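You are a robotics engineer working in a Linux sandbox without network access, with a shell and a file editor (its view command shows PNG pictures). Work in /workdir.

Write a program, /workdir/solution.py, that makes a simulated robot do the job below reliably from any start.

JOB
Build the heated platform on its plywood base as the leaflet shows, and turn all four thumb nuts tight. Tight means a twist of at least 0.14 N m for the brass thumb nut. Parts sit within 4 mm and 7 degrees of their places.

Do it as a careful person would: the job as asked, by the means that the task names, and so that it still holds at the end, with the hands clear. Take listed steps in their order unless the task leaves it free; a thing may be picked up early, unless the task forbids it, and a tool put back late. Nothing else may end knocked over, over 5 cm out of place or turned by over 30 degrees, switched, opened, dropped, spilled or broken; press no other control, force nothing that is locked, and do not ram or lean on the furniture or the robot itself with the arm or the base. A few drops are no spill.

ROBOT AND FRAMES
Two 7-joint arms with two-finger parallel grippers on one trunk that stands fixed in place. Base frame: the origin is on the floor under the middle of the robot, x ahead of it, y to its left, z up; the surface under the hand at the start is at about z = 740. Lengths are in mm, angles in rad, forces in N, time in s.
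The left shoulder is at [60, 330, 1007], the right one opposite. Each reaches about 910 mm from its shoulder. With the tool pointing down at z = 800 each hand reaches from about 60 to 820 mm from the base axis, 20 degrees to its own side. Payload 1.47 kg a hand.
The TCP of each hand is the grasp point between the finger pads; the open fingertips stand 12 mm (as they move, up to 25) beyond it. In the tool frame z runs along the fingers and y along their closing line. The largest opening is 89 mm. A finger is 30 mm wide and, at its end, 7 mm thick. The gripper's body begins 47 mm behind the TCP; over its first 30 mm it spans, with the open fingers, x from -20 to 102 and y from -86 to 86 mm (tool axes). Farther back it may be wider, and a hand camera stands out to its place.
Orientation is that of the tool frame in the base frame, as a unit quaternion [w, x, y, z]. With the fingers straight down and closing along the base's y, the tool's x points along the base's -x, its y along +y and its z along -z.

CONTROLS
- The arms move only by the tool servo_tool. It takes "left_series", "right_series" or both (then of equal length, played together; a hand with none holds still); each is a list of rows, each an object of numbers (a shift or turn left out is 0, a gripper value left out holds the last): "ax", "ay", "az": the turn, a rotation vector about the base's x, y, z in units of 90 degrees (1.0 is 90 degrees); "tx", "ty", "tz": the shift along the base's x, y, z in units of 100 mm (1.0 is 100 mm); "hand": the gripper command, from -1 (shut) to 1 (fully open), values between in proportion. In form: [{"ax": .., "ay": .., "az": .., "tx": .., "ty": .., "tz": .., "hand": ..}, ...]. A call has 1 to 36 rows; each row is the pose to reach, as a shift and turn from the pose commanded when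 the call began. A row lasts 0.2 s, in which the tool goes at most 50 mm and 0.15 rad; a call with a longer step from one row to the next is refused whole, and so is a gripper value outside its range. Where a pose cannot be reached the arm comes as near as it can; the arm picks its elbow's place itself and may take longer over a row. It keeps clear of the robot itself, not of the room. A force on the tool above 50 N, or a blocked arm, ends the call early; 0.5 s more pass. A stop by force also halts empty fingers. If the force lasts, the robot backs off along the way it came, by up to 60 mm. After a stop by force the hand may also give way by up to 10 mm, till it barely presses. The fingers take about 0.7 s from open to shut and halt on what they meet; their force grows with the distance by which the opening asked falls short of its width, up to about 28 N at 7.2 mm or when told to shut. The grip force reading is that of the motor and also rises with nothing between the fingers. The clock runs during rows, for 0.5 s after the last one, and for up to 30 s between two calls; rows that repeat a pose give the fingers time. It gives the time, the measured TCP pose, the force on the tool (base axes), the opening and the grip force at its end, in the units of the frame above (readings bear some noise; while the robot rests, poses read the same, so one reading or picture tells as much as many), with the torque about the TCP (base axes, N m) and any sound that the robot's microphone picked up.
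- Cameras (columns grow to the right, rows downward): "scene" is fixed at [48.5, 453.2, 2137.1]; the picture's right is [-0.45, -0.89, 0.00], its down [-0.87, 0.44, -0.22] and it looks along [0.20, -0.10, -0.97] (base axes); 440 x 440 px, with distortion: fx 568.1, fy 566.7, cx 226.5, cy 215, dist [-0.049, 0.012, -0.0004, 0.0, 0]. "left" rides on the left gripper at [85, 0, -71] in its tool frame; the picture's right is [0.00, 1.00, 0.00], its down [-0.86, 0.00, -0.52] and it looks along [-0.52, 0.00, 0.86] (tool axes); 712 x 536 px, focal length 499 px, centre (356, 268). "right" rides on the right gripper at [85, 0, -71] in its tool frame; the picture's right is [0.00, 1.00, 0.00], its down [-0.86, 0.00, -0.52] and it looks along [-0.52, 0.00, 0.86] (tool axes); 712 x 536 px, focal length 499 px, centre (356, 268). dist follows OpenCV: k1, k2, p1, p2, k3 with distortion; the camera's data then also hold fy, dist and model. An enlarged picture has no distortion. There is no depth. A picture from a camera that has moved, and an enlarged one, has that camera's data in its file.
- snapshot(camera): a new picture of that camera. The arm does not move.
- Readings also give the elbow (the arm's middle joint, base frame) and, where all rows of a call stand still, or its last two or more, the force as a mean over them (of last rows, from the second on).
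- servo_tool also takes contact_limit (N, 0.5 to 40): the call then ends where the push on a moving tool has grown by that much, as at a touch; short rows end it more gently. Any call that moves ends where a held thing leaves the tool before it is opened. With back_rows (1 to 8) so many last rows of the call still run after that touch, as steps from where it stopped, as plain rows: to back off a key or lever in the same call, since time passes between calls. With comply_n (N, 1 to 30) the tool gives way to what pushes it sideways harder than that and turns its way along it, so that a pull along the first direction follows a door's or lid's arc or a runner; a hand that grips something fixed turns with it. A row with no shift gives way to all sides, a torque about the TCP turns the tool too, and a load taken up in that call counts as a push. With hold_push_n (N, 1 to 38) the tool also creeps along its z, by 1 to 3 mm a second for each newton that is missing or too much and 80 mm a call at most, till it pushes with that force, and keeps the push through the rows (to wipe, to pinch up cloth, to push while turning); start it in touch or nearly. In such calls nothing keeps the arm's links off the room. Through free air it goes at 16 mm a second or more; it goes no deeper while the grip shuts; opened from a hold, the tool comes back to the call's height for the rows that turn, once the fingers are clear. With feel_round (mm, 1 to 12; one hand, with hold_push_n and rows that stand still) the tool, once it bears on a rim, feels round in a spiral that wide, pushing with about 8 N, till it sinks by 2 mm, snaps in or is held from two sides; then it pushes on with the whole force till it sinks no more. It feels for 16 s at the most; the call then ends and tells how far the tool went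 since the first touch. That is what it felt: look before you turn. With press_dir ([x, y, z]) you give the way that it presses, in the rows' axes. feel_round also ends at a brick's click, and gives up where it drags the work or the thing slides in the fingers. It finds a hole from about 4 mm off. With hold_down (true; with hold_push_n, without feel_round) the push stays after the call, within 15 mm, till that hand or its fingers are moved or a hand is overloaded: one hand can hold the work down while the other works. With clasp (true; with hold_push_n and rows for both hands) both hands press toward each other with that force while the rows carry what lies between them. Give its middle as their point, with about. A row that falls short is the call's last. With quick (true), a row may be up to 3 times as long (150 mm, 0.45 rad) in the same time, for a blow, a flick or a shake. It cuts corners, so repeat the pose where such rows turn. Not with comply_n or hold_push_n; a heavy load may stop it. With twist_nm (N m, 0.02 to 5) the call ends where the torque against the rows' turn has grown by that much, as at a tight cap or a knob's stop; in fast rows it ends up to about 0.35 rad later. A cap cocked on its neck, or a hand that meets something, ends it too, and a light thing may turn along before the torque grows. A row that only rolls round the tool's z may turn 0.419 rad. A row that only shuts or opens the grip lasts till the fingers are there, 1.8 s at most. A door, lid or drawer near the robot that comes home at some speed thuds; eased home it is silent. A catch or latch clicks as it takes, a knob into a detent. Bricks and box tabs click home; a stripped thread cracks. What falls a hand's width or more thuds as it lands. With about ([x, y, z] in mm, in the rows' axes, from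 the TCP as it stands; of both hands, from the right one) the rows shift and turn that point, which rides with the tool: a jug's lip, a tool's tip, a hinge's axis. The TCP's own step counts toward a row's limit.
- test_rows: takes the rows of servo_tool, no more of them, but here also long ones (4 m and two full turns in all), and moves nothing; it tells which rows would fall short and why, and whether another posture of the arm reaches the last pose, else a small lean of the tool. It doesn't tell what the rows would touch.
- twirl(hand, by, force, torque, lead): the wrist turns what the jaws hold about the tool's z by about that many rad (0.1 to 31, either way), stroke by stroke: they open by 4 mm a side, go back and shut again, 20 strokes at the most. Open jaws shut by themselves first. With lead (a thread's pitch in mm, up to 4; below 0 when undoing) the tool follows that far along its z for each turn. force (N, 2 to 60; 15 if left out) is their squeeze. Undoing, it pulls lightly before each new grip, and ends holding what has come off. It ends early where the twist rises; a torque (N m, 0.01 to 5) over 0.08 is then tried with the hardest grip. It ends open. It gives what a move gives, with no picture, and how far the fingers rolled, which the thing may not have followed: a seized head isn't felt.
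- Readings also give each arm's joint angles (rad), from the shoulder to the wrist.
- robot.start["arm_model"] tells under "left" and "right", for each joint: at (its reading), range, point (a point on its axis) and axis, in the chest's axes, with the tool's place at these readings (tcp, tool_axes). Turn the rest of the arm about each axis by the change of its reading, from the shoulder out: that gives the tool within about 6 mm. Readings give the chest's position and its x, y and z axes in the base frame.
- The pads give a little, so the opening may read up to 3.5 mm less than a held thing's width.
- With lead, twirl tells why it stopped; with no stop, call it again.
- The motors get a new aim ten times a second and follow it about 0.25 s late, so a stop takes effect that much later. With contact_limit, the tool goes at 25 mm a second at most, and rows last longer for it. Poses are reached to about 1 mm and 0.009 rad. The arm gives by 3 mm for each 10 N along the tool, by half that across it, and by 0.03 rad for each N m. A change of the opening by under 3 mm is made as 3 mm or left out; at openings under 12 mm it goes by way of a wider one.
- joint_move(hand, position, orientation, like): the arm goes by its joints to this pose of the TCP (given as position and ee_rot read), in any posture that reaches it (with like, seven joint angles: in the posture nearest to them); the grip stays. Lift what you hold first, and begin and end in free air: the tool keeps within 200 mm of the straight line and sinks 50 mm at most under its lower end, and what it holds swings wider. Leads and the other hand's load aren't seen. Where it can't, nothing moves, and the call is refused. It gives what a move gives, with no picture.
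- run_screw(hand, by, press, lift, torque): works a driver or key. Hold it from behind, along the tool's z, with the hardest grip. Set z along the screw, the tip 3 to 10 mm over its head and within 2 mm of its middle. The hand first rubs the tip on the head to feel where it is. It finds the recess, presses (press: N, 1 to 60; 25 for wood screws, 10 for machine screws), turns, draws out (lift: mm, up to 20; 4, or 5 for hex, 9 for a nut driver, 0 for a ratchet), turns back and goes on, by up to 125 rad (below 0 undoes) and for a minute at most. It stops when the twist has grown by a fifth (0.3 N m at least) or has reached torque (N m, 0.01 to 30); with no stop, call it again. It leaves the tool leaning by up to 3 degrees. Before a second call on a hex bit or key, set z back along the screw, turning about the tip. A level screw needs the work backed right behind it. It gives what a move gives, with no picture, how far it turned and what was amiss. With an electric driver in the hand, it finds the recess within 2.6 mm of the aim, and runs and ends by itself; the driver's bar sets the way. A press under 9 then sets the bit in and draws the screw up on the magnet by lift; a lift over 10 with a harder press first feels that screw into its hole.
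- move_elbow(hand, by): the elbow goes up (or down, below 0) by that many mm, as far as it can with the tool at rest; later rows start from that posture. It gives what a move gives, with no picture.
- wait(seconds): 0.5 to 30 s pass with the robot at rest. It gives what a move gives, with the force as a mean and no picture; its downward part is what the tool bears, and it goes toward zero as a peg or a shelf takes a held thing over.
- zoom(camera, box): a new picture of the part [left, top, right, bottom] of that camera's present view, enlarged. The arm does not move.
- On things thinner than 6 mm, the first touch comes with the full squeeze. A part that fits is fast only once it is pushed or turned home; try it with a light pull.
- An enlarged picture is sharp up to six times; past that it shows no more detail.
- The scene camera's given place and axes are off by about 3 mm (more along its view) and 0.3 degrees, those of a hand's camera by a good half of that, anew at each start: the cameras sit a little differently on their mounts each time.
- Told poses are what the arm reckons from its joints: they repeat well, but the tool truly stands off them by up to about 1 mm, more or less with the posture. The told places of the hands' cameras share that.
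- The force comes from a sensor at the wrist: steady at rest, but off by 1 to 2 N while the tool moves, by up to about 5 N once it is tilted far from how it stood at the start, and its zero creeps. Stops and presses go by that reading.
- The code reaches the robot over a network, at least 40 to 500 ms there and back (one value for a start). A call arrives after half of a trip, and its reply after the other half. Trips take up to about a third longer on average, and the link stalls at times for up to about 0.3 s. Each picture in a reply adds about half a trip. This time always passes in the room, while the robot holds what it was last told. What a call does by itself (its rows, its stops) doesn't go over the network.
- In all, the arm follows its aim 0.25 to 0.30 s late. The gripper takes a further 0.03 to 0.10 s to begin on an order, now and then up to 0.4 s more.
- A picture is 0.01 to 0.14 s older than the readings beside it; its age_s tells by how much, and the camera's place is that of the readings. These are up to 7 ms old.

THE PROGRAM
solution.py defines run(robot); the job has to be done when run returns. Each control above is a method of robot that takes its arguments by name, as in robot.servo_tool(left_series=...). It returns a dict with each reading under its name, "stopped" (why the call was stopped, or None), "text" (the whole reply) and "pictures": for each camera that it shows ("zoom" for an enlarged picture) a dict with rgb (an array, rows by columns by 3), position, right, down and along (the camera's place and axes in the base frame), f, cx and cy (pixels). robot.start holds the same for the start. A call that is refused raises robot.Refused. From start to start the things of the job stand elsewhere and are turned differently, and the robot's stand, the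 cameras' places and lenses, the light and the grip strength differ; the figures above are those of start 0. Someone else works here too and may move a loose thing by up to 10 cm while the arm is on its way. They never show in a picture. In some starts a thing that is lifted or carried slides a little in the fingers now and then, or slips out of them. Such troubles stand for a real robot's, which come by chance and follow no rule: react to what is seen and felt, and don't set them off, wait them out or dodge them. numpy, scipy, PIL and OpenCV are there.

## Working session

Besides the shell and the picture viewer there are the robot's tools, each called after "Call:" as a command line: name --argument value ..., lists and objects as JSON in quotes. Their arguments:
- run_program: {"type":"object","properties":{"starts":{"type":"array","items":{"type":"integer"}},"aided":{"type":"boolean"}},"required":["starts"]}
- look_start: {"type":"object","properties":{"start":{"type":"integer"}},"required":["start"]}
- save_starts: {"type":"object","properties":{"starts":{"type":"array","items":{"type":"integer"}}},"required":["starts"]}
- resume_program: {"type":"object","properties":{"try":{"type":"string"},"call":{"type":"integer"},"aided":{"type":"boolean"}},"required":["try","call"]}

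Start 0 reads:
time_s: 0.0
left_position: [186.6, 710.2, 1004.6]
left_ee_rot: [0.0, 0.0, 1.0, 0.0]
left_force: [0.0, 0.0, 0.0]
left_wrist_torque: [0.0, 0.0, 0.0]
left_opening: 88.8
left_finger_force: 0.0
left_joint angles: [-1.356, -0.255, 0.096, 2.197, 0.026, 1.199, 1.869]
left_elbow: [60.1, 306.0, 1304.1]
right_position: [390.3, 30.7, 1064.0]
right_ee_rot: [0.0, -0.001, 1.0, 0.0]
right_force: [0.0, 0.0, 0.0]
right_wrist_torque: [0.0, 0.0, 0.0]
right_opening: 88.8
right_finger_force: 0.1
right_joint angles: [0.752, 0.031, 0.079, 1.724, -0.002, 1.386, -2.313]
right_elbow: [102.1, -284.7, 1298.1]
chest position: [-0.1, -0.0, 1006.9]
chest axes: [[1.0, 0.0004, 0.0], [-0.0004, 1.0, 0.0], [0.0, 0.0, 1.0]]
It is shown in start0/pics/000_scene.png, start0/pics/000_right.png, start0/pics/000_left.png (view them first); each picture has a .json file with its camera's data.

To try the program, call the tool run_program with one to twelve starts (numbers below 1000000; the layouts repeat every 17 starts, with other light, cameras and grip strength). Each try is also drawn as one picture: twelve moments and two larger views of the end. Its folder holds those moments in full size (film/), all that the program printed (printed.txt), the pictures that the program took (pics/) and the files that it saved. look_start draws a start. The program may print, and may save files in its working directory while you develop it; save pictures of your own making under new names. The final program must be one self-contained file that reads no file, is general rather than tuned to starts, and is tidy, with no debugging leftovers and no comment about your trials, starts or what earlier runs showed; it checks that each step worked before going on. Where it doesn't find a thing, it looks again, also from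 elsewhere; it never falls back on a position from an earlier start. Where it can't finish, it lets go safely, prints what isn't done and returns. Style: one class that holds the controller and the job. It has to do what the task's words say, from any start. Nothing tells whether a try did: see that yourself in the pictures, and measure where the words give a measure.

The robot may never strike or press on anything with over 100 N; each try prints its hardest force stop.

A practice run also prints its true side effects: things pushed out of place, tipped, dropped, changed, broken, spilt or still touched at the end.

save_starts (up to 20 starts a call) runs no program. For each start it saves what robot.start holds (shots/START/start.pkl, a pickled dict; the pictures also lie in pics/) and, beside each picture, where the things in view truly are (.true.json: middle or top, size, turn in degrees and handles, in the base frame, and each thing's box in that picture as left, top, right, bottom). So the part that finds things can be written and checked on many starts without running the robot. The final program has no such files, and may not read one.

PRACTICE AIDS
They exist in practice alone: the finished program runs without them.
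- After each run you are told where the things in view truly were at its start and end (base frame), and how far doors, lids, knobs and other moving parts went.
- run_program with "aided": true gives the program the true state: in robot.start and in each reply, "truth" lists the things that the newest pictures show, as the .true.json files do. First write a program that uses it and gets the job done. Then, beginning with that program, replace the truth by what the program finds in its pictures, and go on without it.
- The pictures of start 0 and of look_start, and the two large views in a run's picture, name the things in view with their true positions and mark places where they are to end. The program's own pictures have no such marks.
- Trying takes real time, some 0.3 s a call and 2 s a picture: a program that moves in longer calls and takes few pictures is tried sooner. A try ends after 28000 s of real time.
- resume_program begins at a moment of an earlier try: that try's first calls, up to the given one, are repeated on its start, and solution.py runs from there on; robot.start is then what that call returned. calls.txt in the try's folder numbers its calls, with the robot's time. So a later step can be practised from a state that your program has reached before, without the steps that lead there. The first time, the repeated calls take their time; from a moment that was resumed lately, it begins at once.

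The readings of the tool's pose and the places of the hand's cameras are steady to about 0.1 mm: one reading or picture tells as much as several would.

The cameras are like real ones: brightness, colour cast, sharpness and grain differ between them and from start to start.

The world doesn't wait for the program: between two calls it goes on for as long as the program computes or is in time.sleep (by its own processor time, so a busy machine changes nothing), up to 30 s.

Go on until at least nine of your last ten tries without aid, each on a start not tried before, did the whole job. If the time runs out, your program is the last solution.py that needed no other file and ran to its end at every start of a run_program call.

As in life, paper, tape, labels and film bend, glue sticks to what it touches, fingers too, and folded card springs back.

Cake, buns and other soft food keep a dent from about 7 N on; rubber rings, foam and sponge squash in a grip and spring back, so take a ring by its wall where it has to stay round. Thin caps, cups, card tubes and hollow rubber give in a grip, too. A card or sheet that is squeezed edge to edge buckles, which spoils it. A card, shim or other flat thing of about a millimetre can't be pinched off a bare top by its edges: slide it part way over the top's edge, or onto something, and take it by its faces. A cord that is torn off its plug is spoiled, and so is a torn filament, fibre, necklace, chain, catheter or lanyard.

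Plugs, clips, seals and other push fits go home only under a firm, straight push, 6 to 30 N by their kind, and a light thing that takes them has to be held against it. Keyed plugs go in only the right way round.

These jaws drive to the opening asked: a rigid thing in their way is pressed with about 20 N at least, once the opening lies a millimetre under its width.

```bash
cd /workdir; ls -laR . | head -50; cat start0/pics/*.json; nproc; free -g; python3 -c "import cv2, scipy, numpy; print(cv2.__version__, scipy.__version__, numpy.__version__)"
```

```text
.:
total 16
drwxr-xr-x  4 agent agent 4096 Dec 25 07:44 .
drwxr-xr-x 22 root  root  4096 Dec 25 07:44 ..
drwxr-xr-x  2 agent agent 4096 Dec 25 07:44 pics
drwxr-xr-x  3 agent agent 4096 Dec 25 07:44 start0

./pics:
total 8
drwxr-xr-x 2 agent agent 4096 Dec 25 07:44 .
drwxr-xr-x 4 agent agent 4096 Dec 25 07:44 ..

./start0:
total 12
drwxr-xr-x 3 agent agent 4096 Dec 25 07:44 .
drwxr-xr-x 4 agent agent 4096 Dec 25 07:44 ..
drwxr-xr-x 2 agent agent 4096 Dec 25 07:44 pics

./start0/pics:
total 1216
drwxr-xr-x 2 agent agent   4096 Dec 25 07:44 .
drwxr-xr-x 3 agent agent   4096 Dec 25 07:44 ..
-rw-r--r-- 1 agent agent    195 Jan  1  1970 000_left.json
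-rw-r--r-- 1 agent agent 465351 Jan  1  1970 000_left.png
-rw-r--r-- 1 agent agent    193 Jan  1  1970 000_right.json
-rw-r--r-- 1 agent agent 459291 Jan  1  1970 000_right.png
-rw-r--r-- 1 agent agent    270 Jan  1  1970 000_scene.json
-rw-r--r-- 1 agent agent 292783 Jan  1  1970 000_scene.png
{"position": [101.0, 711.5, 1074.3], "right": [0.0011, 1.0, -0.0003], "down": [0.8559, -0.0008, 0.5171], "along": [0.5171, -0.0008, -0.8559], "f": 498.6, "cx": 356.0, "cy": 268.0, "age_s": 0.044}{"position": [305.5, 30.5, 1134.5], "right": [0.0001, 1.0, -0.0003], "down": [0.8567, 0.0001, 0.5159], "along": [0.5159, -0.0003, -0.8567], "f": 498.6, "cx": 356.0, "cy": 268.0, "age_s": 0.042}{"position": [48.5, 453.2, 2137.1], "right": [-0.4523, -0.8919, 0.0], "down": [-0.8692, 0.4408, -0.2239], "along": [0.1997, -0.1013, -0.9746], "f": 568.1, "cx": 226.5, "cy": 215.0, "fy": 566.7, "dist": [-0.049, 0.012, -0.0004, 0.0, 0], "model": "radial", "age_s": 0.035}2
               total        used        free      shared  buff/cache   available
Mem:               3           0           3           0           0           3
Swap:              0           0           0
4.12.0 1.16.1 2.3.5
```

View /workdir/start0/pics/000_scene.png

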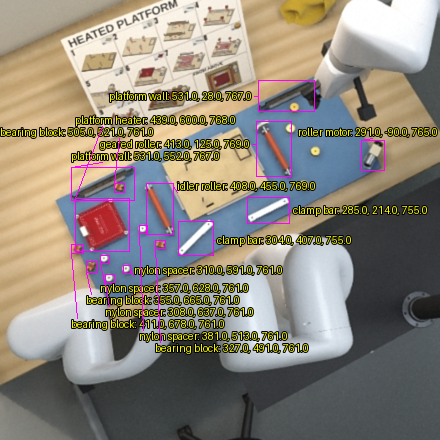

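View /workdir/start0/pics/000_right.png

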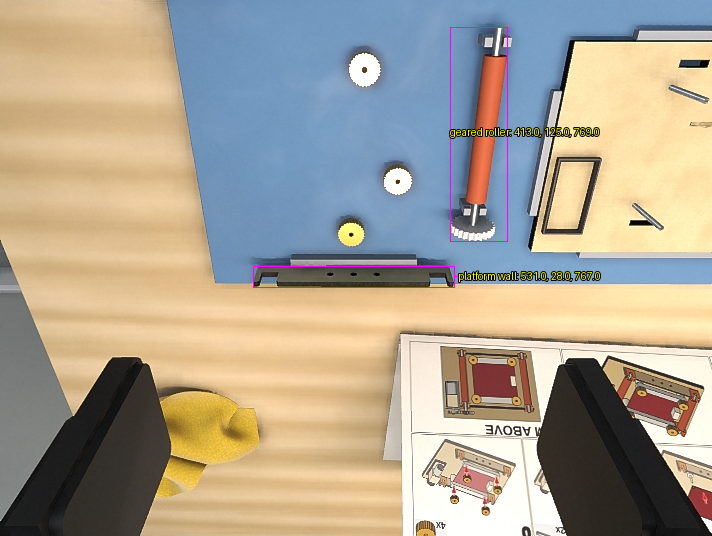

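View /workdir/start0/pics/000_left.png

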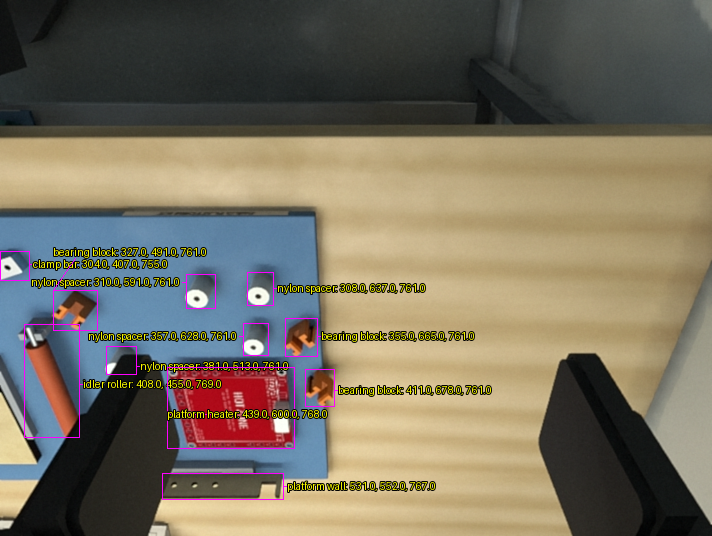

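Call:
save_starts --starts '[0,1,2,3,4,5,6,7,8,9,10,11,12,13,14,15,16]'

```text
shots/0: start.pkl, pics/000_scene.true.json, pics/000_right.true.json, pics/000_left.true.json
shots/1: start.pkl, pics/000_scene.true.json, pics/000_right.true.json, pics/000_left.true.json
shots/2: start.pkl, pics/000_scene.true.json, pics/000_right.true.json, pics/000_left.true.json
shots/3: start.pkl, pics/000_scene.true.json, pics/000_right.true.json, pics/000_left.true.json
shots/4: start.pkl, pics/000_scene.true.json, pics/000_right.true.json, pics/000_left.true.json
shots/5: start.pkl, pics/000_scene.true.json, pics/000_right.true.json, pics/000_left.true.json
shots/6: start.pkl, pics/000_scene.true.json, pics/000_right.true.json, pics/000_left.true.json
shots/7: start.pkl, pics/000_scene.true.json, pics/000_right.true.json, pics/000_left.true.json
shots/8: start.pkl, pics/000_scene.true.json, pics/000_right.true.json, pics/000_left.true.json
shots/9: start.pkl, pics/000_scene.true.json, pics/000_right.true.json, pics/000_left.true.json
shots/10: start.pkl, pics/000_scene.true.json, pics/000_right.true.json, pics/000_left.true.json
shots/11: start.pkl, pics/000_scene.true.json, pics/000_right.true.json, pics/000_left.true.json
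shots/12: start.pkl, pics/000_scene.true.json, pics/000_right.true.json, pics/000_left.true.json
shots/13: start.pkl, pics/000_scene.true.json, pics/000_right.true.json, pics/000_left.true.json
shots/14: start.pkl, pics/000_scene.true.json, pics/000_right.true.json, pics/000_left.true.json
shots/15: start.pkl, pics/000_scene.true.json, pics/000_right.true.json, pics/000_left.true.json
shots/16: start.pkl, pics/000_scene.true.json, pics/000_right.true.json, pics/000_left.true.json
```

Call:
look_start --start 1

```text
time_s: 0.0
left_position: [329.7, 488.7, 1029.3]
left_ee_rot: [-0.001, 0.002, 1.0, 0.0]
left_force: [0.0, 0.0, 0.0]
left_wrist_torque: [0.0, 0.0, 0.0]
left_opening: 88.8
left_finger_force: 0.1
left_joint angles: [-0.899, -0.599, 0.286, 2.377, 0.162, 1.349, 2.44]
left_elbow: [-5.0, 223.9, 1277.1]
right_position: [385.2, 70.7, 1053.4]
right_ee_rot: [0.0, 0.0, 1.0, 0.0]
right_force: [0.0, 0.0, 0.0]
right_wrist_torque: [0.0, 0.0, 0.0]
right_opening: 88.8
right_finger_force: 0.0
right_joint angles: [0.782, 0.127, 0.115, 1.641, -0.014, 1.375, -2.243]
right_elbow: [118.9, -262.9, 1291.1]
chest position: [0.2, 0.0, 1007.0]
chest axes: [[1.0, 0.0, 0.0], [0.0, 1.0, 0.0], [0.0, 0.0, 1.0]]
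pictures: runs/002_start1/pics/000_scene.png, runs/002_start1/pics/000_right.png, runs/002_start1/pics/000_left.png
```

```bash
cd /workdir; ls shots/0 shots/0/pics runs/*; cat shots/0/pics/000_scene.true.json; echo; cat shots/0/pics/000_right.true.json; python3 -c "
import pickle
d=pickle.load(open('shots/0/start.pkl','rb'))
for k,v in d.items():
    if k=='pictures':
        for c,p in v.items(): print(c,{a:(b if a!='rgb' else b.shape) for a,b in p.items()})
    else: print(k,repr(v))
"
```

```text
runs/002_start1:
pics

shots/0:
pics
start.pkl

shots/0/pics:
000_left.json
000_left.png
000_left.true.json
000_right.json
000_right.png
000_right.true.json
000_scene.json
000_scene.png
000_scene.true.json
{"time_s": 0.0, "things": [{"name": "platform wall", "centre": [531.0, 552.0, 767.0], "size": [168.0, 5.0, 33.0], "yaw": -90.0, "tilt": 0, "foot_top_z": [751.0, 784.0], "box": [71, 167, 134, 200]}, {"name": "clamp bar", "centre": [304.0, 407.0, 755.0], "size": [108.0, 14.0, 10.0], "yaw": -72.0, "tilt": 0, "foot_top_z": [750.0, 760.0], "box": [178, 221, 213, 255]}, {"name": "idler roller", "centre": [408.0, 455.0, 769.0], "size": [16.0, 142.0, 16.0], "yaw": -90.0, "tilt": 0, "foot_top_z": [761.0, 777.0], "box": [146, 183, 173, 234]}, {"name": "platform wall", "centre": [531.0, 28.0, 767.0], "size": [168.0, 5.0, 33.0], "yaw": -90.0, "tilt": 0, "foot_top_z": [751.0, 784.0], "box": [258, 80, 314, 111]}, {"name": "clamp bar", "centre": [285.0, 214.0, 755.0], "size": [108.0, 14.0, 10.0], "yaw": -90.0, "tilt": 0, "foot_top_z": [750.0, 760.0], "box": [247, 197, 289, 223]}, {"name": "geared roller", "centre": [413.0, 125.0, 769.0], "size": [34.0, 153.0, 34.0], "yaw": -90.0, "tilt": 0, "foot_top_z": [752.0, 786.0], "box": [256, 121, 291, 176]}, {"name": "nylon spacer", "centre": [357.0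, 628.0, 761.0], "size": [16.0, 16.0, 22.0], "yaw": 17.0, "tilt": 0, "foot_top_z": [750.0, 772.0], "box": [100, 255, 109, 263]}, {"name": "bearing block", "centre": [505.0, 521.0, 761.0], "size": [20.0, 13.0, 22.0], "yaw": 44.0, "tilt": 0, "foot_top_z": [750.0, 772.0], "box": [114, 183, 124, 192]}, {"name": "nylon spacer", "centre": [310.0, 591.0, 761.0], "size": [16.0, 16.0, 22.0], "yaw": 28.0, "tilt": 0, "foot_top_z": [750.0, 772.0], "box": [123, 265, 130, 273]}, {"name": "bearing block", "centre": [355.0, 665.0, 761.0], "size": [20.0, 13.0, 22.0], "yaw": -53.0, "tilt": 0, "foot_top_z": [750.0, 772.0], "box": [86, 261, 97, 272]}, {"name": "nylon spacer", "centre": [308.0, 637.0, 761.0], "size": [16.0, 16.0, 22.0], "yaw": -30.0, "tilt": 0, "foot_top_z": [750.0, 772.0], "box": [105, 274, 114, 282]}, {"name": "bearing block", "centre": [411.0, 678.0, 761.0], "size": [20.0, 13.0, 22.0], "yaw": 46.0, "tilt": 0, "foot_top_z": [750.0, 772.0], "box": [71, 244, 83, 253]}, {"name": "nylon spacer", "centre": [381.0, 513.0, 761.0], "size": [16.0, 16.0, 22.0], "yaw": 33.0, "tilt": 0, "foot_top_z": [750.0, 772.0], "box": [139, 225, 147, 233]}, {"name": "bearing block", "centre": [327.0, 491.0, 761.0], "size": [20.0, 13.0, 22.0], "yaw": -133.0, "tilt": 0, "foot_top_z": [750.0, 772.0], "box": [155, 240, 165, 248]}, {"name": "platform heater", "centre": [439.0, 600.0, 768.0], "size": [100.0, 100.0, 16.0], "yaw": -90.0, "tilt": 0, "foot_top_z": [760.0, 776.0], "box": [75, 198, 129, 251]}, {"name": "roller motor", "centre": [291.0, -90.0, 765.0], "size": [26.0, 73.0, 30.0], "yaw": -147.0, "tilt": 0, "foot_top_z": [750.0, 780.0], "box": [361, 140, 384, 170]}]}
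{"time_s": 0.0, "things": [{"name": "platform wall", "centre": [531.0, 552.0, 767.0], "size": [168.0, 5.0, 33.0], "yaw": -90.0, "tilt": 0, "foot_top_z": [751.0, 784.0]}, {"name": "clamp bar", "centre": [304.0, 407.0, 755.0], "size": [108.0, 14.0, 10.0], "yaw": -72.0, "tilt": 0, "foot_top_z": [750.0, 760.0]}, {"name": "idler roller", "centre": [408.0, 455.0, 769.0], "size": [16.0, 142.0, 16.0], "yaw": -90.0, "tilt": 0, "foot_top_z": [761.0, 777.0]}, {"name": "platform wall", "centre": [531.0, 28.0, 767.0], "size": [168.0, 5.0, 33.0], "yaw": -90.0, "tilt": 0, "foot_top_z": [751.0, 784.0], "box": [253, 266, 454, 287]}, {"name": "clamp bar", "centre": [285.0, 214.0, 755.0], "size": [108.0, 14.0, 10.0], "yaw": -90.0, "tilt": 0, "foot_top_z": [750.0, 760.0]}, {"name": "geared roller", "centre": [413.0, 125.0, 769.0], "size": [34.0, 153.0, 34.0], "yaw": -90.0, "tilt": 0, "foot_top_z": [752.0, 786.0], "box": [450, 27, 507, 241]}, {"name": "nylon spacer", "centre": [357.0, 628.0, 761.0], "size": [16.0, 16.0, 22.0], "yaw": 17.0, "tilt": 0, "foot_top_z": [750.0, 772.0]}, {"name": "bearing block", "centre": [505.0, 521.0, 761.0], "size": [20.0, 13.0, 22.0], "yaw": 44.0, "tilt": 0, "foot_top_z": [750.0, 772.0]}, {"name": "nylon spacer", "centre": [310.0, 591.0, 761.0], "size": [16.0, 16.0, 22.0], "yaw": 28.0, "tilt": 0, "foot_top_z": [750.0, 772.0]}, {"name": "bearing block", "centre": [355.0, 665.0, 761.0], "size": [20.0, 13.0, 22.0], "yaw": -53.0, "tilt": 0, "foot_top_z": [750.0, 772.0]}, {"name": "nylon spacer", "centre": [308.0, 637.0, 761.0], "size": [16.0, 16.0, 22.0], "yaw": -30.0, "tilt": 0, "foot_top_z": [750.0, 772.0]}, {"name": "bearing block", "centre": [411.0, 678.0, 761.0], "size": [20.0, 13.0, 22.0], "yaw": 46.0, "tilt": 0, "foot_top_z": [750.0, 772.0]}, {"name": "nylon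 spacer", "centre": [381.0, 513.0, 761.0], "size": [16.0, 16.0, 22.0], "yaw": 33.0, "tilt": 0, "foot_top_z": [750.0, 772.0]}, {"name": "bearing block", "centre": [327.0, 491.0, 761.0], "size": [20.0, 13.0, 22.0], "yaw": -133.0, "tilt": 0, "foot_top_z": [750.0, 772.0]}, {"name": "platform heater", "centre": [439.0, 600.0, 768.0], "size": [100.0, 100.0, 16.0], "yaw": -90.0, "tilt": 0, "foot_top_z": [760.0, 776.0]}, {"name": "roller motor", "centre": [291.0, -90.0, 765.0], "size": [26.0, 73.0, 30.0], "yaw": -147.0, "tilt": 0, "foot_top_z": [750.0, 780.0]}]}stopped None
text 'time_s: 0.0\nleft_position: [186.6, 710.2, 1004.6]\nleft_ee_rot: [0.0, 0.0, 1.0, 0.0]\nleft_force: [0.0, 0.0, 0.0]\nleft_wrist_torque: [0.0, 0.0, 0.0]\nleft_opening: 88.8\nleft_finger_force: 0.0\nleft_joint angles: [-1.356, -0.255, 0.096, 2.197, 0.026, 1.199, 1.869]\nleft_elbow: [60.1, 306.0, 1304.1]\nright_position: [390.3, 30.7, 1064.0]\nright_ee_rot: [0.0, -0.001, 1.0, 0.0]\nright_force: [0.0, 0.0, 0.0]\nright_wrist_torque: [0.0, 0.0, 0.0]\nright_opening: 88.8\nright_finger_force: 0.1\nright_joint angles: [0.752, 0.031, 0.079, 1.724, -0.002, 1.386, -2.313]\nright_elbow: [102.1, -284.7, 1298.1]\nchest position: [-0.1, -0.0, 1006.9]\nchest axes: [[1.0, 0.0004, 0.0], [-0.0004, 1.0, 0.0], [0.0, 0.0, 1.0]]'
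time_s 0.0
left_position [186.6, 710.2, 1004.6]
left_ee_rot [0.0, 0.0, 1.0, 0.0]
left_force [0.0, 0.0, 0.0]
left_wrist_torque [0.0, 0.0, 0.0]
left_opening 88.8
left_finger_force 0.0
left_joint angles [-1.356, -0.255, 0.096, 2.197, 0.026, 1.199, 1.869]
left_elbow [60.1, 306.0, 1304.1]
right_position [390.3, 30.7, 1064.0]
right_ee_rot [0.0, -0.001, 1.0, 0.0]
right_force [0.0, 0.0, 0.0]
right_wrist_torque [0.0, 0.0, 0.0]
right_opening 88.8
right_finger_force 0.1
right_joint angles [0.752, 0.031, 0.079, 1.724, -0.002, 1.386, -2.313]
right_elbow [102.1, -284.7, 1298.1]
chest position [-0.1, -0.0, 1006.9]
chest axes [[1.0, 0.0004, 0.0], [-0.0004, 1.0, 0.0], [0.0, 0.0, 1.0]]
scene {'position': array([  48.5,  453.2, 2137.1]), 'right': array([-0.4523, -0.8919,  0.    ]), 'down': array([-0.8692,  0.4408, -0.2239]), 'along': array([ 0.1997, -0.1013, -0.9746]), 'f': 568.1, 'cx': 226.5, 'cy': 215.0, 'fy': 566.7, 'dist': array([-0.049 ,  0.012 , -0.0004,  0.    ,  0.    ]), 'model': 'radial', 'age_s': 0.035, 'rgb': (440, 440, 3)}
right {'position': array([ 305.5,   30.5, 1134.5]), 'right': array([ 1.e-04,  1.e+00, -3.e-04]), 'down': array([8.567e-01, 1.000e-04, 5.159e-01]), 'along': array([ 5.159e-01, -3.000e-04, -8.567e-01]), 'f': 498.6, 'cx': 356.0, 'cy': 268.0, 'age_s': 0.042, 'rgb': (536, 712, 3)}
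left {'position': array([ 101. ,  711.5, 1074.3]), 'right': array([ 1.1e-03,  1.0e+00, -3.0e-04]), 'down': array([ 8.559e-01, -8.000e-04,  5.171e-01]), 'along': array([ 5.171e-01, -8.000e-04, -8.559e-01]), 'f': 498.6, 'cx': 356.0, 'cy': 268.0, 'age_s': 0.044, 'rgb': (536, 712, 3)}
arm_model {'left': {'at': [-1.3563, -0.25482, 0.09687, 2.19685, 0.0267, 1.19834, 1.8696], 'range': [[-3.05433, 3.05433], [-2.02458, 2.05949], [-3.05433, 3.05433], [-0.05236, 3.15905], [-3.05433, 3.05433], [-1.65806, 3.10669], [-3.05433, 3.05433]], 'point': [[60.0, 330.0, 0.0], [60.0, 330.0, 0.0], [44.3, 257.8, 283.5], [60.0, 306.1, 296.7], [164.1, 637.4, 244.4], [164.1, 637.4, 244.4], [186.5, 710.0, 147.4]], 'axis': [[0.0, 0.0, -1.0], [-0.9771, 0.2129, 0.0], [0.0537, 0.2464, -0.9677], [-0.9526, 0.3033, 0.0244], [-0.2742, -0.8903, 0.3636], [-0.9558, 0.2942, -0.0005], [-0.0005, -0.0001, 1.0]], 'slides': [False, False, False, False, False, False, False], 'tcp': [186.6, 710.1, -2.4], 'tool_axes': [[-1.0, -0.0002, -0.0005], [-0.0002, 1.0, 0.0001], [0.0005, 0.0001, -1.0]]}, 'right': {'at': [0.75171, 0.03211, 0.07889, 1.72456, -0.00175, 1.38527, -2.31239], 'range': [[-3.05433, 3.05433], [-2.02458, 2.05949], [-3.05433, 3.05433], [-0.05236, 3.15905], [-3.05433, 3.05433], [-1.65806, 3.10669], [-3.05433, 3.05433]], 'point': [[60.0, -330.0, 0.0], [60.0, -330.0, 0.0], [66.9, -323.6, 292.8], [102.3, -284.8, 291.2], [339.0, -25.8, 304.0], [339.0, -25.8, 304.0], [390.2, 30.4, 207.0]], 'axis': [[0.0, 0.0, 1.0], [-0.6828, 0.7306, 0.0], [0.0235, 0.022, 0.9995], [-0.7382, 0.6745, 0.0025], [0.6626, 0.7258, -0.1848], [-0.7385, 0.6743, 0.0008], [-0.0009, 0.0002, -1.0]], 'slides': [False, False, False, False, False, False, False], 'tcp': [390.0, 30.4, 57.2], 'tool_axes': [[-1.0, -0.0016, 0.0009], [-0.0016, 1.0, 0.0002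], [-0.0009, 0.0002, -1.0]]}}
```

View /workdir/runs/002_start1/pics/000_scene.png

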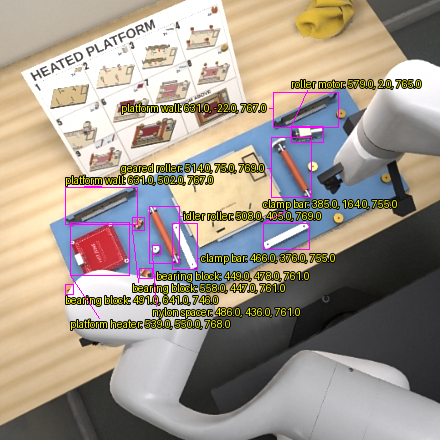

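```bash
cd /workdir; mkdir -p tmp; cat > tmp/mont.py <<'E'
import pickle, numpy as np, cv2, json
ims=[]
for s in range(17):
    d=pickle.load(open(f'shots/{s}/start.pkl','rb'))
    im=d['pictures']['scene']['rgb'].copy()
    cv2.putText(im,str(s),(5,430),0,0.8,(255,255,0),2)
    ims.append(im)
    print(s,d['left_position'],d['right_position'],d['pictures']['scene']['position'],d['chest position'],d['chest axes'][0])
ims.append(ims[0]*0)
for k in range(2):
    m=np.vstack([np.hstack(ims[k*9+i*3:k*9+i*3+3]) for i in range(3)])
    cv2.imwrite(f'tmp/m{k}.png',m[...,::-1])
E
python3 tmp/mont.py
python3 - <<'E'
import json
for s in range(17):
    t=json.load(open(f'/workdir/shots/{s}/pics/000_scene.true.json'))['things']
    print('--',s)
    for x in sorted(t,key=lambda x:x['name']):
        print('  ',x['name'],x['centre'],x['size'],x['yaw'],x['tilt'], {k:v for k,v in x.items() if k not in('name','centre','size','yaw','tilt','box','foot_top_z')} or '')
    if s==3: break
E
```

```text
0 [186.6, 710.2, 1004.6] [390.3, 30.7, 1064.0] [  48.5  453.2 2137.1] [-0.1, -0.0, 1006.9] [1.0, 0.0004, 0.0]
1 [329.7, 488.7, 1029.3] [385.2, 70.7, 1053.4] [ 235.   394.2 1809.1] [0.2, 0.0, 1007.0] [1.0, 0.0, 0.0]
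2 [406.4, 495.5, 1086.9] [390.9, 27.1, 1049.6] [ 187.9  154.9 1799.3] [0.0, -0.0, 1006.9] [1.0, 0.0004, 0.0]
3 [405.0, 482.4, 1043.5] [496.7, 22.1, 1043.9] [-145.   892.6 1383.8] [-0.3, 0.0, 1007.0] [1.0, 0.0, 0.0]
4 [186.5, 710.3, 1097.0] [461.7, 30.3, 1014.0] [ 117.3  436.8 1801.3] [0.0, -0.1, 1006.9] [1.0, 0.0, 0.0]
5 [359.0, 531.2, 1096.0] [454.9, 85.6, 1003.8] [ 322.   427.3 1793.4] [0.0, 0.1, 1007.0] [1.0, 0.0, 0.0]
6 [419.4, 484.6, 1035.3] [455.5, 81.3, 1027.5] [ 105.9 -930.8 1371.3] [-0.2, 0.1, 1007.0] [1.0, 0.0, 0.0]
7 [186.6, 710.1, 988.1] [387.5, 52.1, 1077.4] [ 147.3  543.  1750.2] [0.2, -0.1, 1006.9] [1.0, 0.0, 0.0]
8 [401.1, 500.7, 1095.9] [456.9, 76.6, 1028.3] [-1.3000e+00  7.6320e+02  1.4674e+03] [0.1, -0.1, 1007.0] [1.0, 0.0004, 0.0]
9 [353.6, 473.7, 1096.1] [390.8, 25.1, 1096.4] [  56.7  543.1 2085.4] [0.1, -0.1, 1006.9] [1.0, 0.0, 0.0]
10 [397.5, 532.3, 1086.8] [387.9, 54.6, 1092.1] [ 260.6  922.3 1573.3] [0.1, -0.0, 1006.8] [1.0, 0.0, 0.0]
11 [358.4, 532.1, 1096.0] [390.3, 35.2, 1091.9] [ 275.6  859.7 1666.5] [0.1, -0.1, 1006.9] [1.0, 0.0004, 0.0]
12 [412.4, 472.6, 1095.8] [462.2, 14.5, 1004.6] [ 131.1   66.5 1783.3] [0.1, -0.1, 1006.9] [1.0, 0.0, 0.0]
13 [359.5, 400.0, 1084.2] [460.6, 41.1, 1026.6] [ 259.8  413.3 2139.6] [-0.1, -0.0, 1007.1] [1.0, 0.0, 0.0]
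14 [397.6, 502.3, 1054.5] [461.9, 27.5, 1082.7] [-184.5  861.6 1233.5] [-0.0, -0.0, 1007.0] [1.0, 0.0, 0.0]
15 [347.5, 539.4, 1022.2] [459.5, 56.5, 1033.5] [ 117.8 -595.3 1259. ] [0.1, -0.0, 1007.1] [1.0, 0.0004, 0.0]
16 [378.9, 508.9, 1070.5] [458.3, 64.3, 1015.5] [ 170.1  916.9 1551.7] [-0.0, 0.2, 1007.0] [1.0, 0.0004, 0.0]
-- 0
   bearing block [505.0, 521.0, 761.0] [20.0, 13.0, 22.0] 44.0 0 
   bearing block [355.0, 665.0, 761.0] [20.0, 13.0, 22.0] -53.0 0 
   bearing block [411.0, 678.0, 761.0] [20.0, 13.0, 22.0] 46.0 0 
   bearing block [327.0, 491.0, 761.0] [20.0, 13.0, 22.0] -133.0 0 
   clamp bar [304.0, 407.0, 755.0] [108.0, 14.0, 10.0] -72.0 0 
   clamp bar [285.0, 214.0, 755.0] [108.0, 14.0, 10.0] -90.0 0 
   geared roller [413.0, 125.0, 769.0] [34.0, 153.0, 34.0] -90.0 0 
   idler roller [408.0, 455.0, 769.0] [16.0, 142.0, 16.0] -90.0 0 
   nylon spacer [357.0, 628.0, 761.0] [16.0, 16.0, 22.0] 17.0 0 
   nylon spacer [310.0, 591.0, 761.0] [16.0, 16.0, 22.0] 28.0 0 
   nylon spacer [308.0, 637.0, 761.0] [16.0, 16.0, 22.0] -30.0 0 
   nylon spacer [381.0, 513.0, 761.0] [16.0, 16.0, 22.0] 33.0 0 
   platform heater [439.0, 600.0, 768.0] [100.0, 100.0, 16.0] -90.0 0 
   platform wall [531.0, 552.0, 767.0] [168.0, 5.0, 33.0] -90.0 0 
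   platform wall [531.0, 28.0, 767.0] [168.0, 5.0, 33.0] -90.0 0 
   roller motor [291.0, -90.0, 765.0] [26.0, 73.0, 30.0] -147.0 0 
-- 1
   bearing block [558.0, 447.0, 761.0] [20.0, 13.0, 22.0] -62.0 0 
   bearing block [449.0, 478.0, 761.0] [20.0, 13.0, 22.0] 32.0 0 
   bearing block [491.0, 641.0, 746.0] [20.0, 13.0, 22.0] 180.0 90 
   bearing block [434.0, 656.0, 750.0] [20.0, 13.0, 22.0] -81.0 90 
   clamp bar [466.0, 376.0, 755.0] [108.0, 14.0, 10.0] 177.0 0 
   clamp bar [385.0, 164.0, 755.0] [108.0, 14.0, 10.0] -90.0 0 
   geared roller [514.0, 75.0, 769.0] [34.0, 153.0, 34.0] -90.0 0 
   idler roller [508.0, 405.0, 769.0] [16.0, 142.0, 16.0] -90.0 0 
   nylon spacer [450.0, 568.0, 761.0] [16.0, 16.0, 22.0] -146.0 0 
   nylon spacer [404.0, 517.0, 761.0] [16.0, 16.0, 22.0] -57.0 0 
   nylon spacer [389.0, 585.0, 761.0] [16.0, 16.0, 22.0] -90.0 0 
   nylon spacer [486.0, 436.0, 761.0] [16.0, 16.0, 22.0] 173.0 0 
   platform heater [539.0, 550.0, 768.0] [100.0, 100.0, 16.0] -90.0 0 
   platform wall [631.0, 502.0, 767.0] [168.0, 5.0, 33.0] -90.0 0 
   platform wall [631.0, -22.0, 767.0] [168.0, 5.0, 33.0] -90.0 0 
   roller motor [579.0, 2.0, 765.0] [26.0, 73.0, 30.0] -17.0 0 
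-- 2
   bearing block [579.0, 363.0, 746.0] [20.0, 13.0, 22.0] -54.0 90 
   bearing block [397.0, 573.0, 761.0] [20.0, 13.0, 22.0] -33.0 0 
   bearing block [431.0, 407.0, 761.0] [20.0, 13.0, 22.0] 147.0 0 
   bearing block [329.0, 410.0, 761.0] [20.0, 13.0, 22.0] 87.0 0 
   clamp bar [273.0, 243.0, 755.0] [108.0, 14.0, 10.0] -123.0 0 
   clamp bar [285.0, 114.0, 755.0] [108.0, 14.0, 10.0] -90.0 0 
   geared roller [413.0, 25.0, 769.0] [34.0, 153.0, 34.0] -90.0 0 
   idler roller [408.0, 355.0, 769.0] [16.0, 142.0, 16.0] -90.0 0 
   nylon spacer [338.0, 563.0, 761.0] [16.0, 16.0, 22.0] 170.0 0 
   nylon spacer [348.0, 477.0, 761.0] [16.0, 16.0, 22.0] 77.0 0 
   nylon spacer [384.0, 397.0, 761.0] [16.0, 16.0, 22.0] -87.0 0 
   nylon spacer [306.0, 464.0, 761.0] [16.0, 16.0, 22.0] 88.0 0 
   platform heater [439.0, 500.0, 768.0] [100.0, 100.0, 16.0] -90.0 0 
   platform wall [531.0, 452.0, 767.0] [168.0, 5.0, 33.0] -90.0 0 
   platform wall [531.0, -72.0, 767.0] [168.0, 5.0, 33.0] -90.0 0 
   roller motor [428.0, -101.0, 765.0] [26.0, 73.0, 30.0] 17.0 0 
-- 3
   bearing block [553.0, 607.0, 761.0] [20.0, 13.0, 22.0] -2.0 0 
   bearing block [451.0, 760.0, 761.0] [20.0, 13.0, 22.0] -44.0 0 
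   bearing block [423.0, 675.0, 761.0] [20.0, 13.0, 22.0] -120.0 0 
   bearing block [393.0, 625.0, 761.0] [20.0, 13.0, 22.0] 0.0 0 
   clamp bar [399.0, 500.0, 755.0] [108.0, 14.0, 10.0] -107.0 0 
   clamp bar [385.0, 314.0, 755.0] [108.0, 14.0, 10.0] -90.0 0 
   geared roller [514.0, 225.0, 769.0] [34.0, 153.0, 34.0] -90.0 0 
   idler roller [508.0, 555.0, 769.0] [16.0, 142.0, 16.0] -90.0 0 
   nylon spacer [493.0, 587.0, 761.0] [16.0, 16.0, 22.0] 123.0 0 
   nylon spacer [505.0, 777.0, 761.0] [16.0, 16.0, 22.0] -157.0 0 
   nylon spacer [433.0, 617.0, 761.0] [16.0, 16.0, 22.0] 165.0 0 
   nylon spacer [446.0, 721.0, 761.0] [16.0, 16.0, 22.0] 39.0 0 
   platform heater [539.0, 700.0, 768.0] [100.0, 100.0, 16.0] -90.0 0 
   platform wall [631.0, 652.0, 767.0] [168.0, 5.0, 33.0] -90.0 0 
   platform wall [631.0, 128.0, 767.0] [168.0, 5.0, 33.0] -90.0 0 
   roller motor [563.0, 96.0, 765.0] [26.0, 73.0, 30.0] 77.0 0 
```

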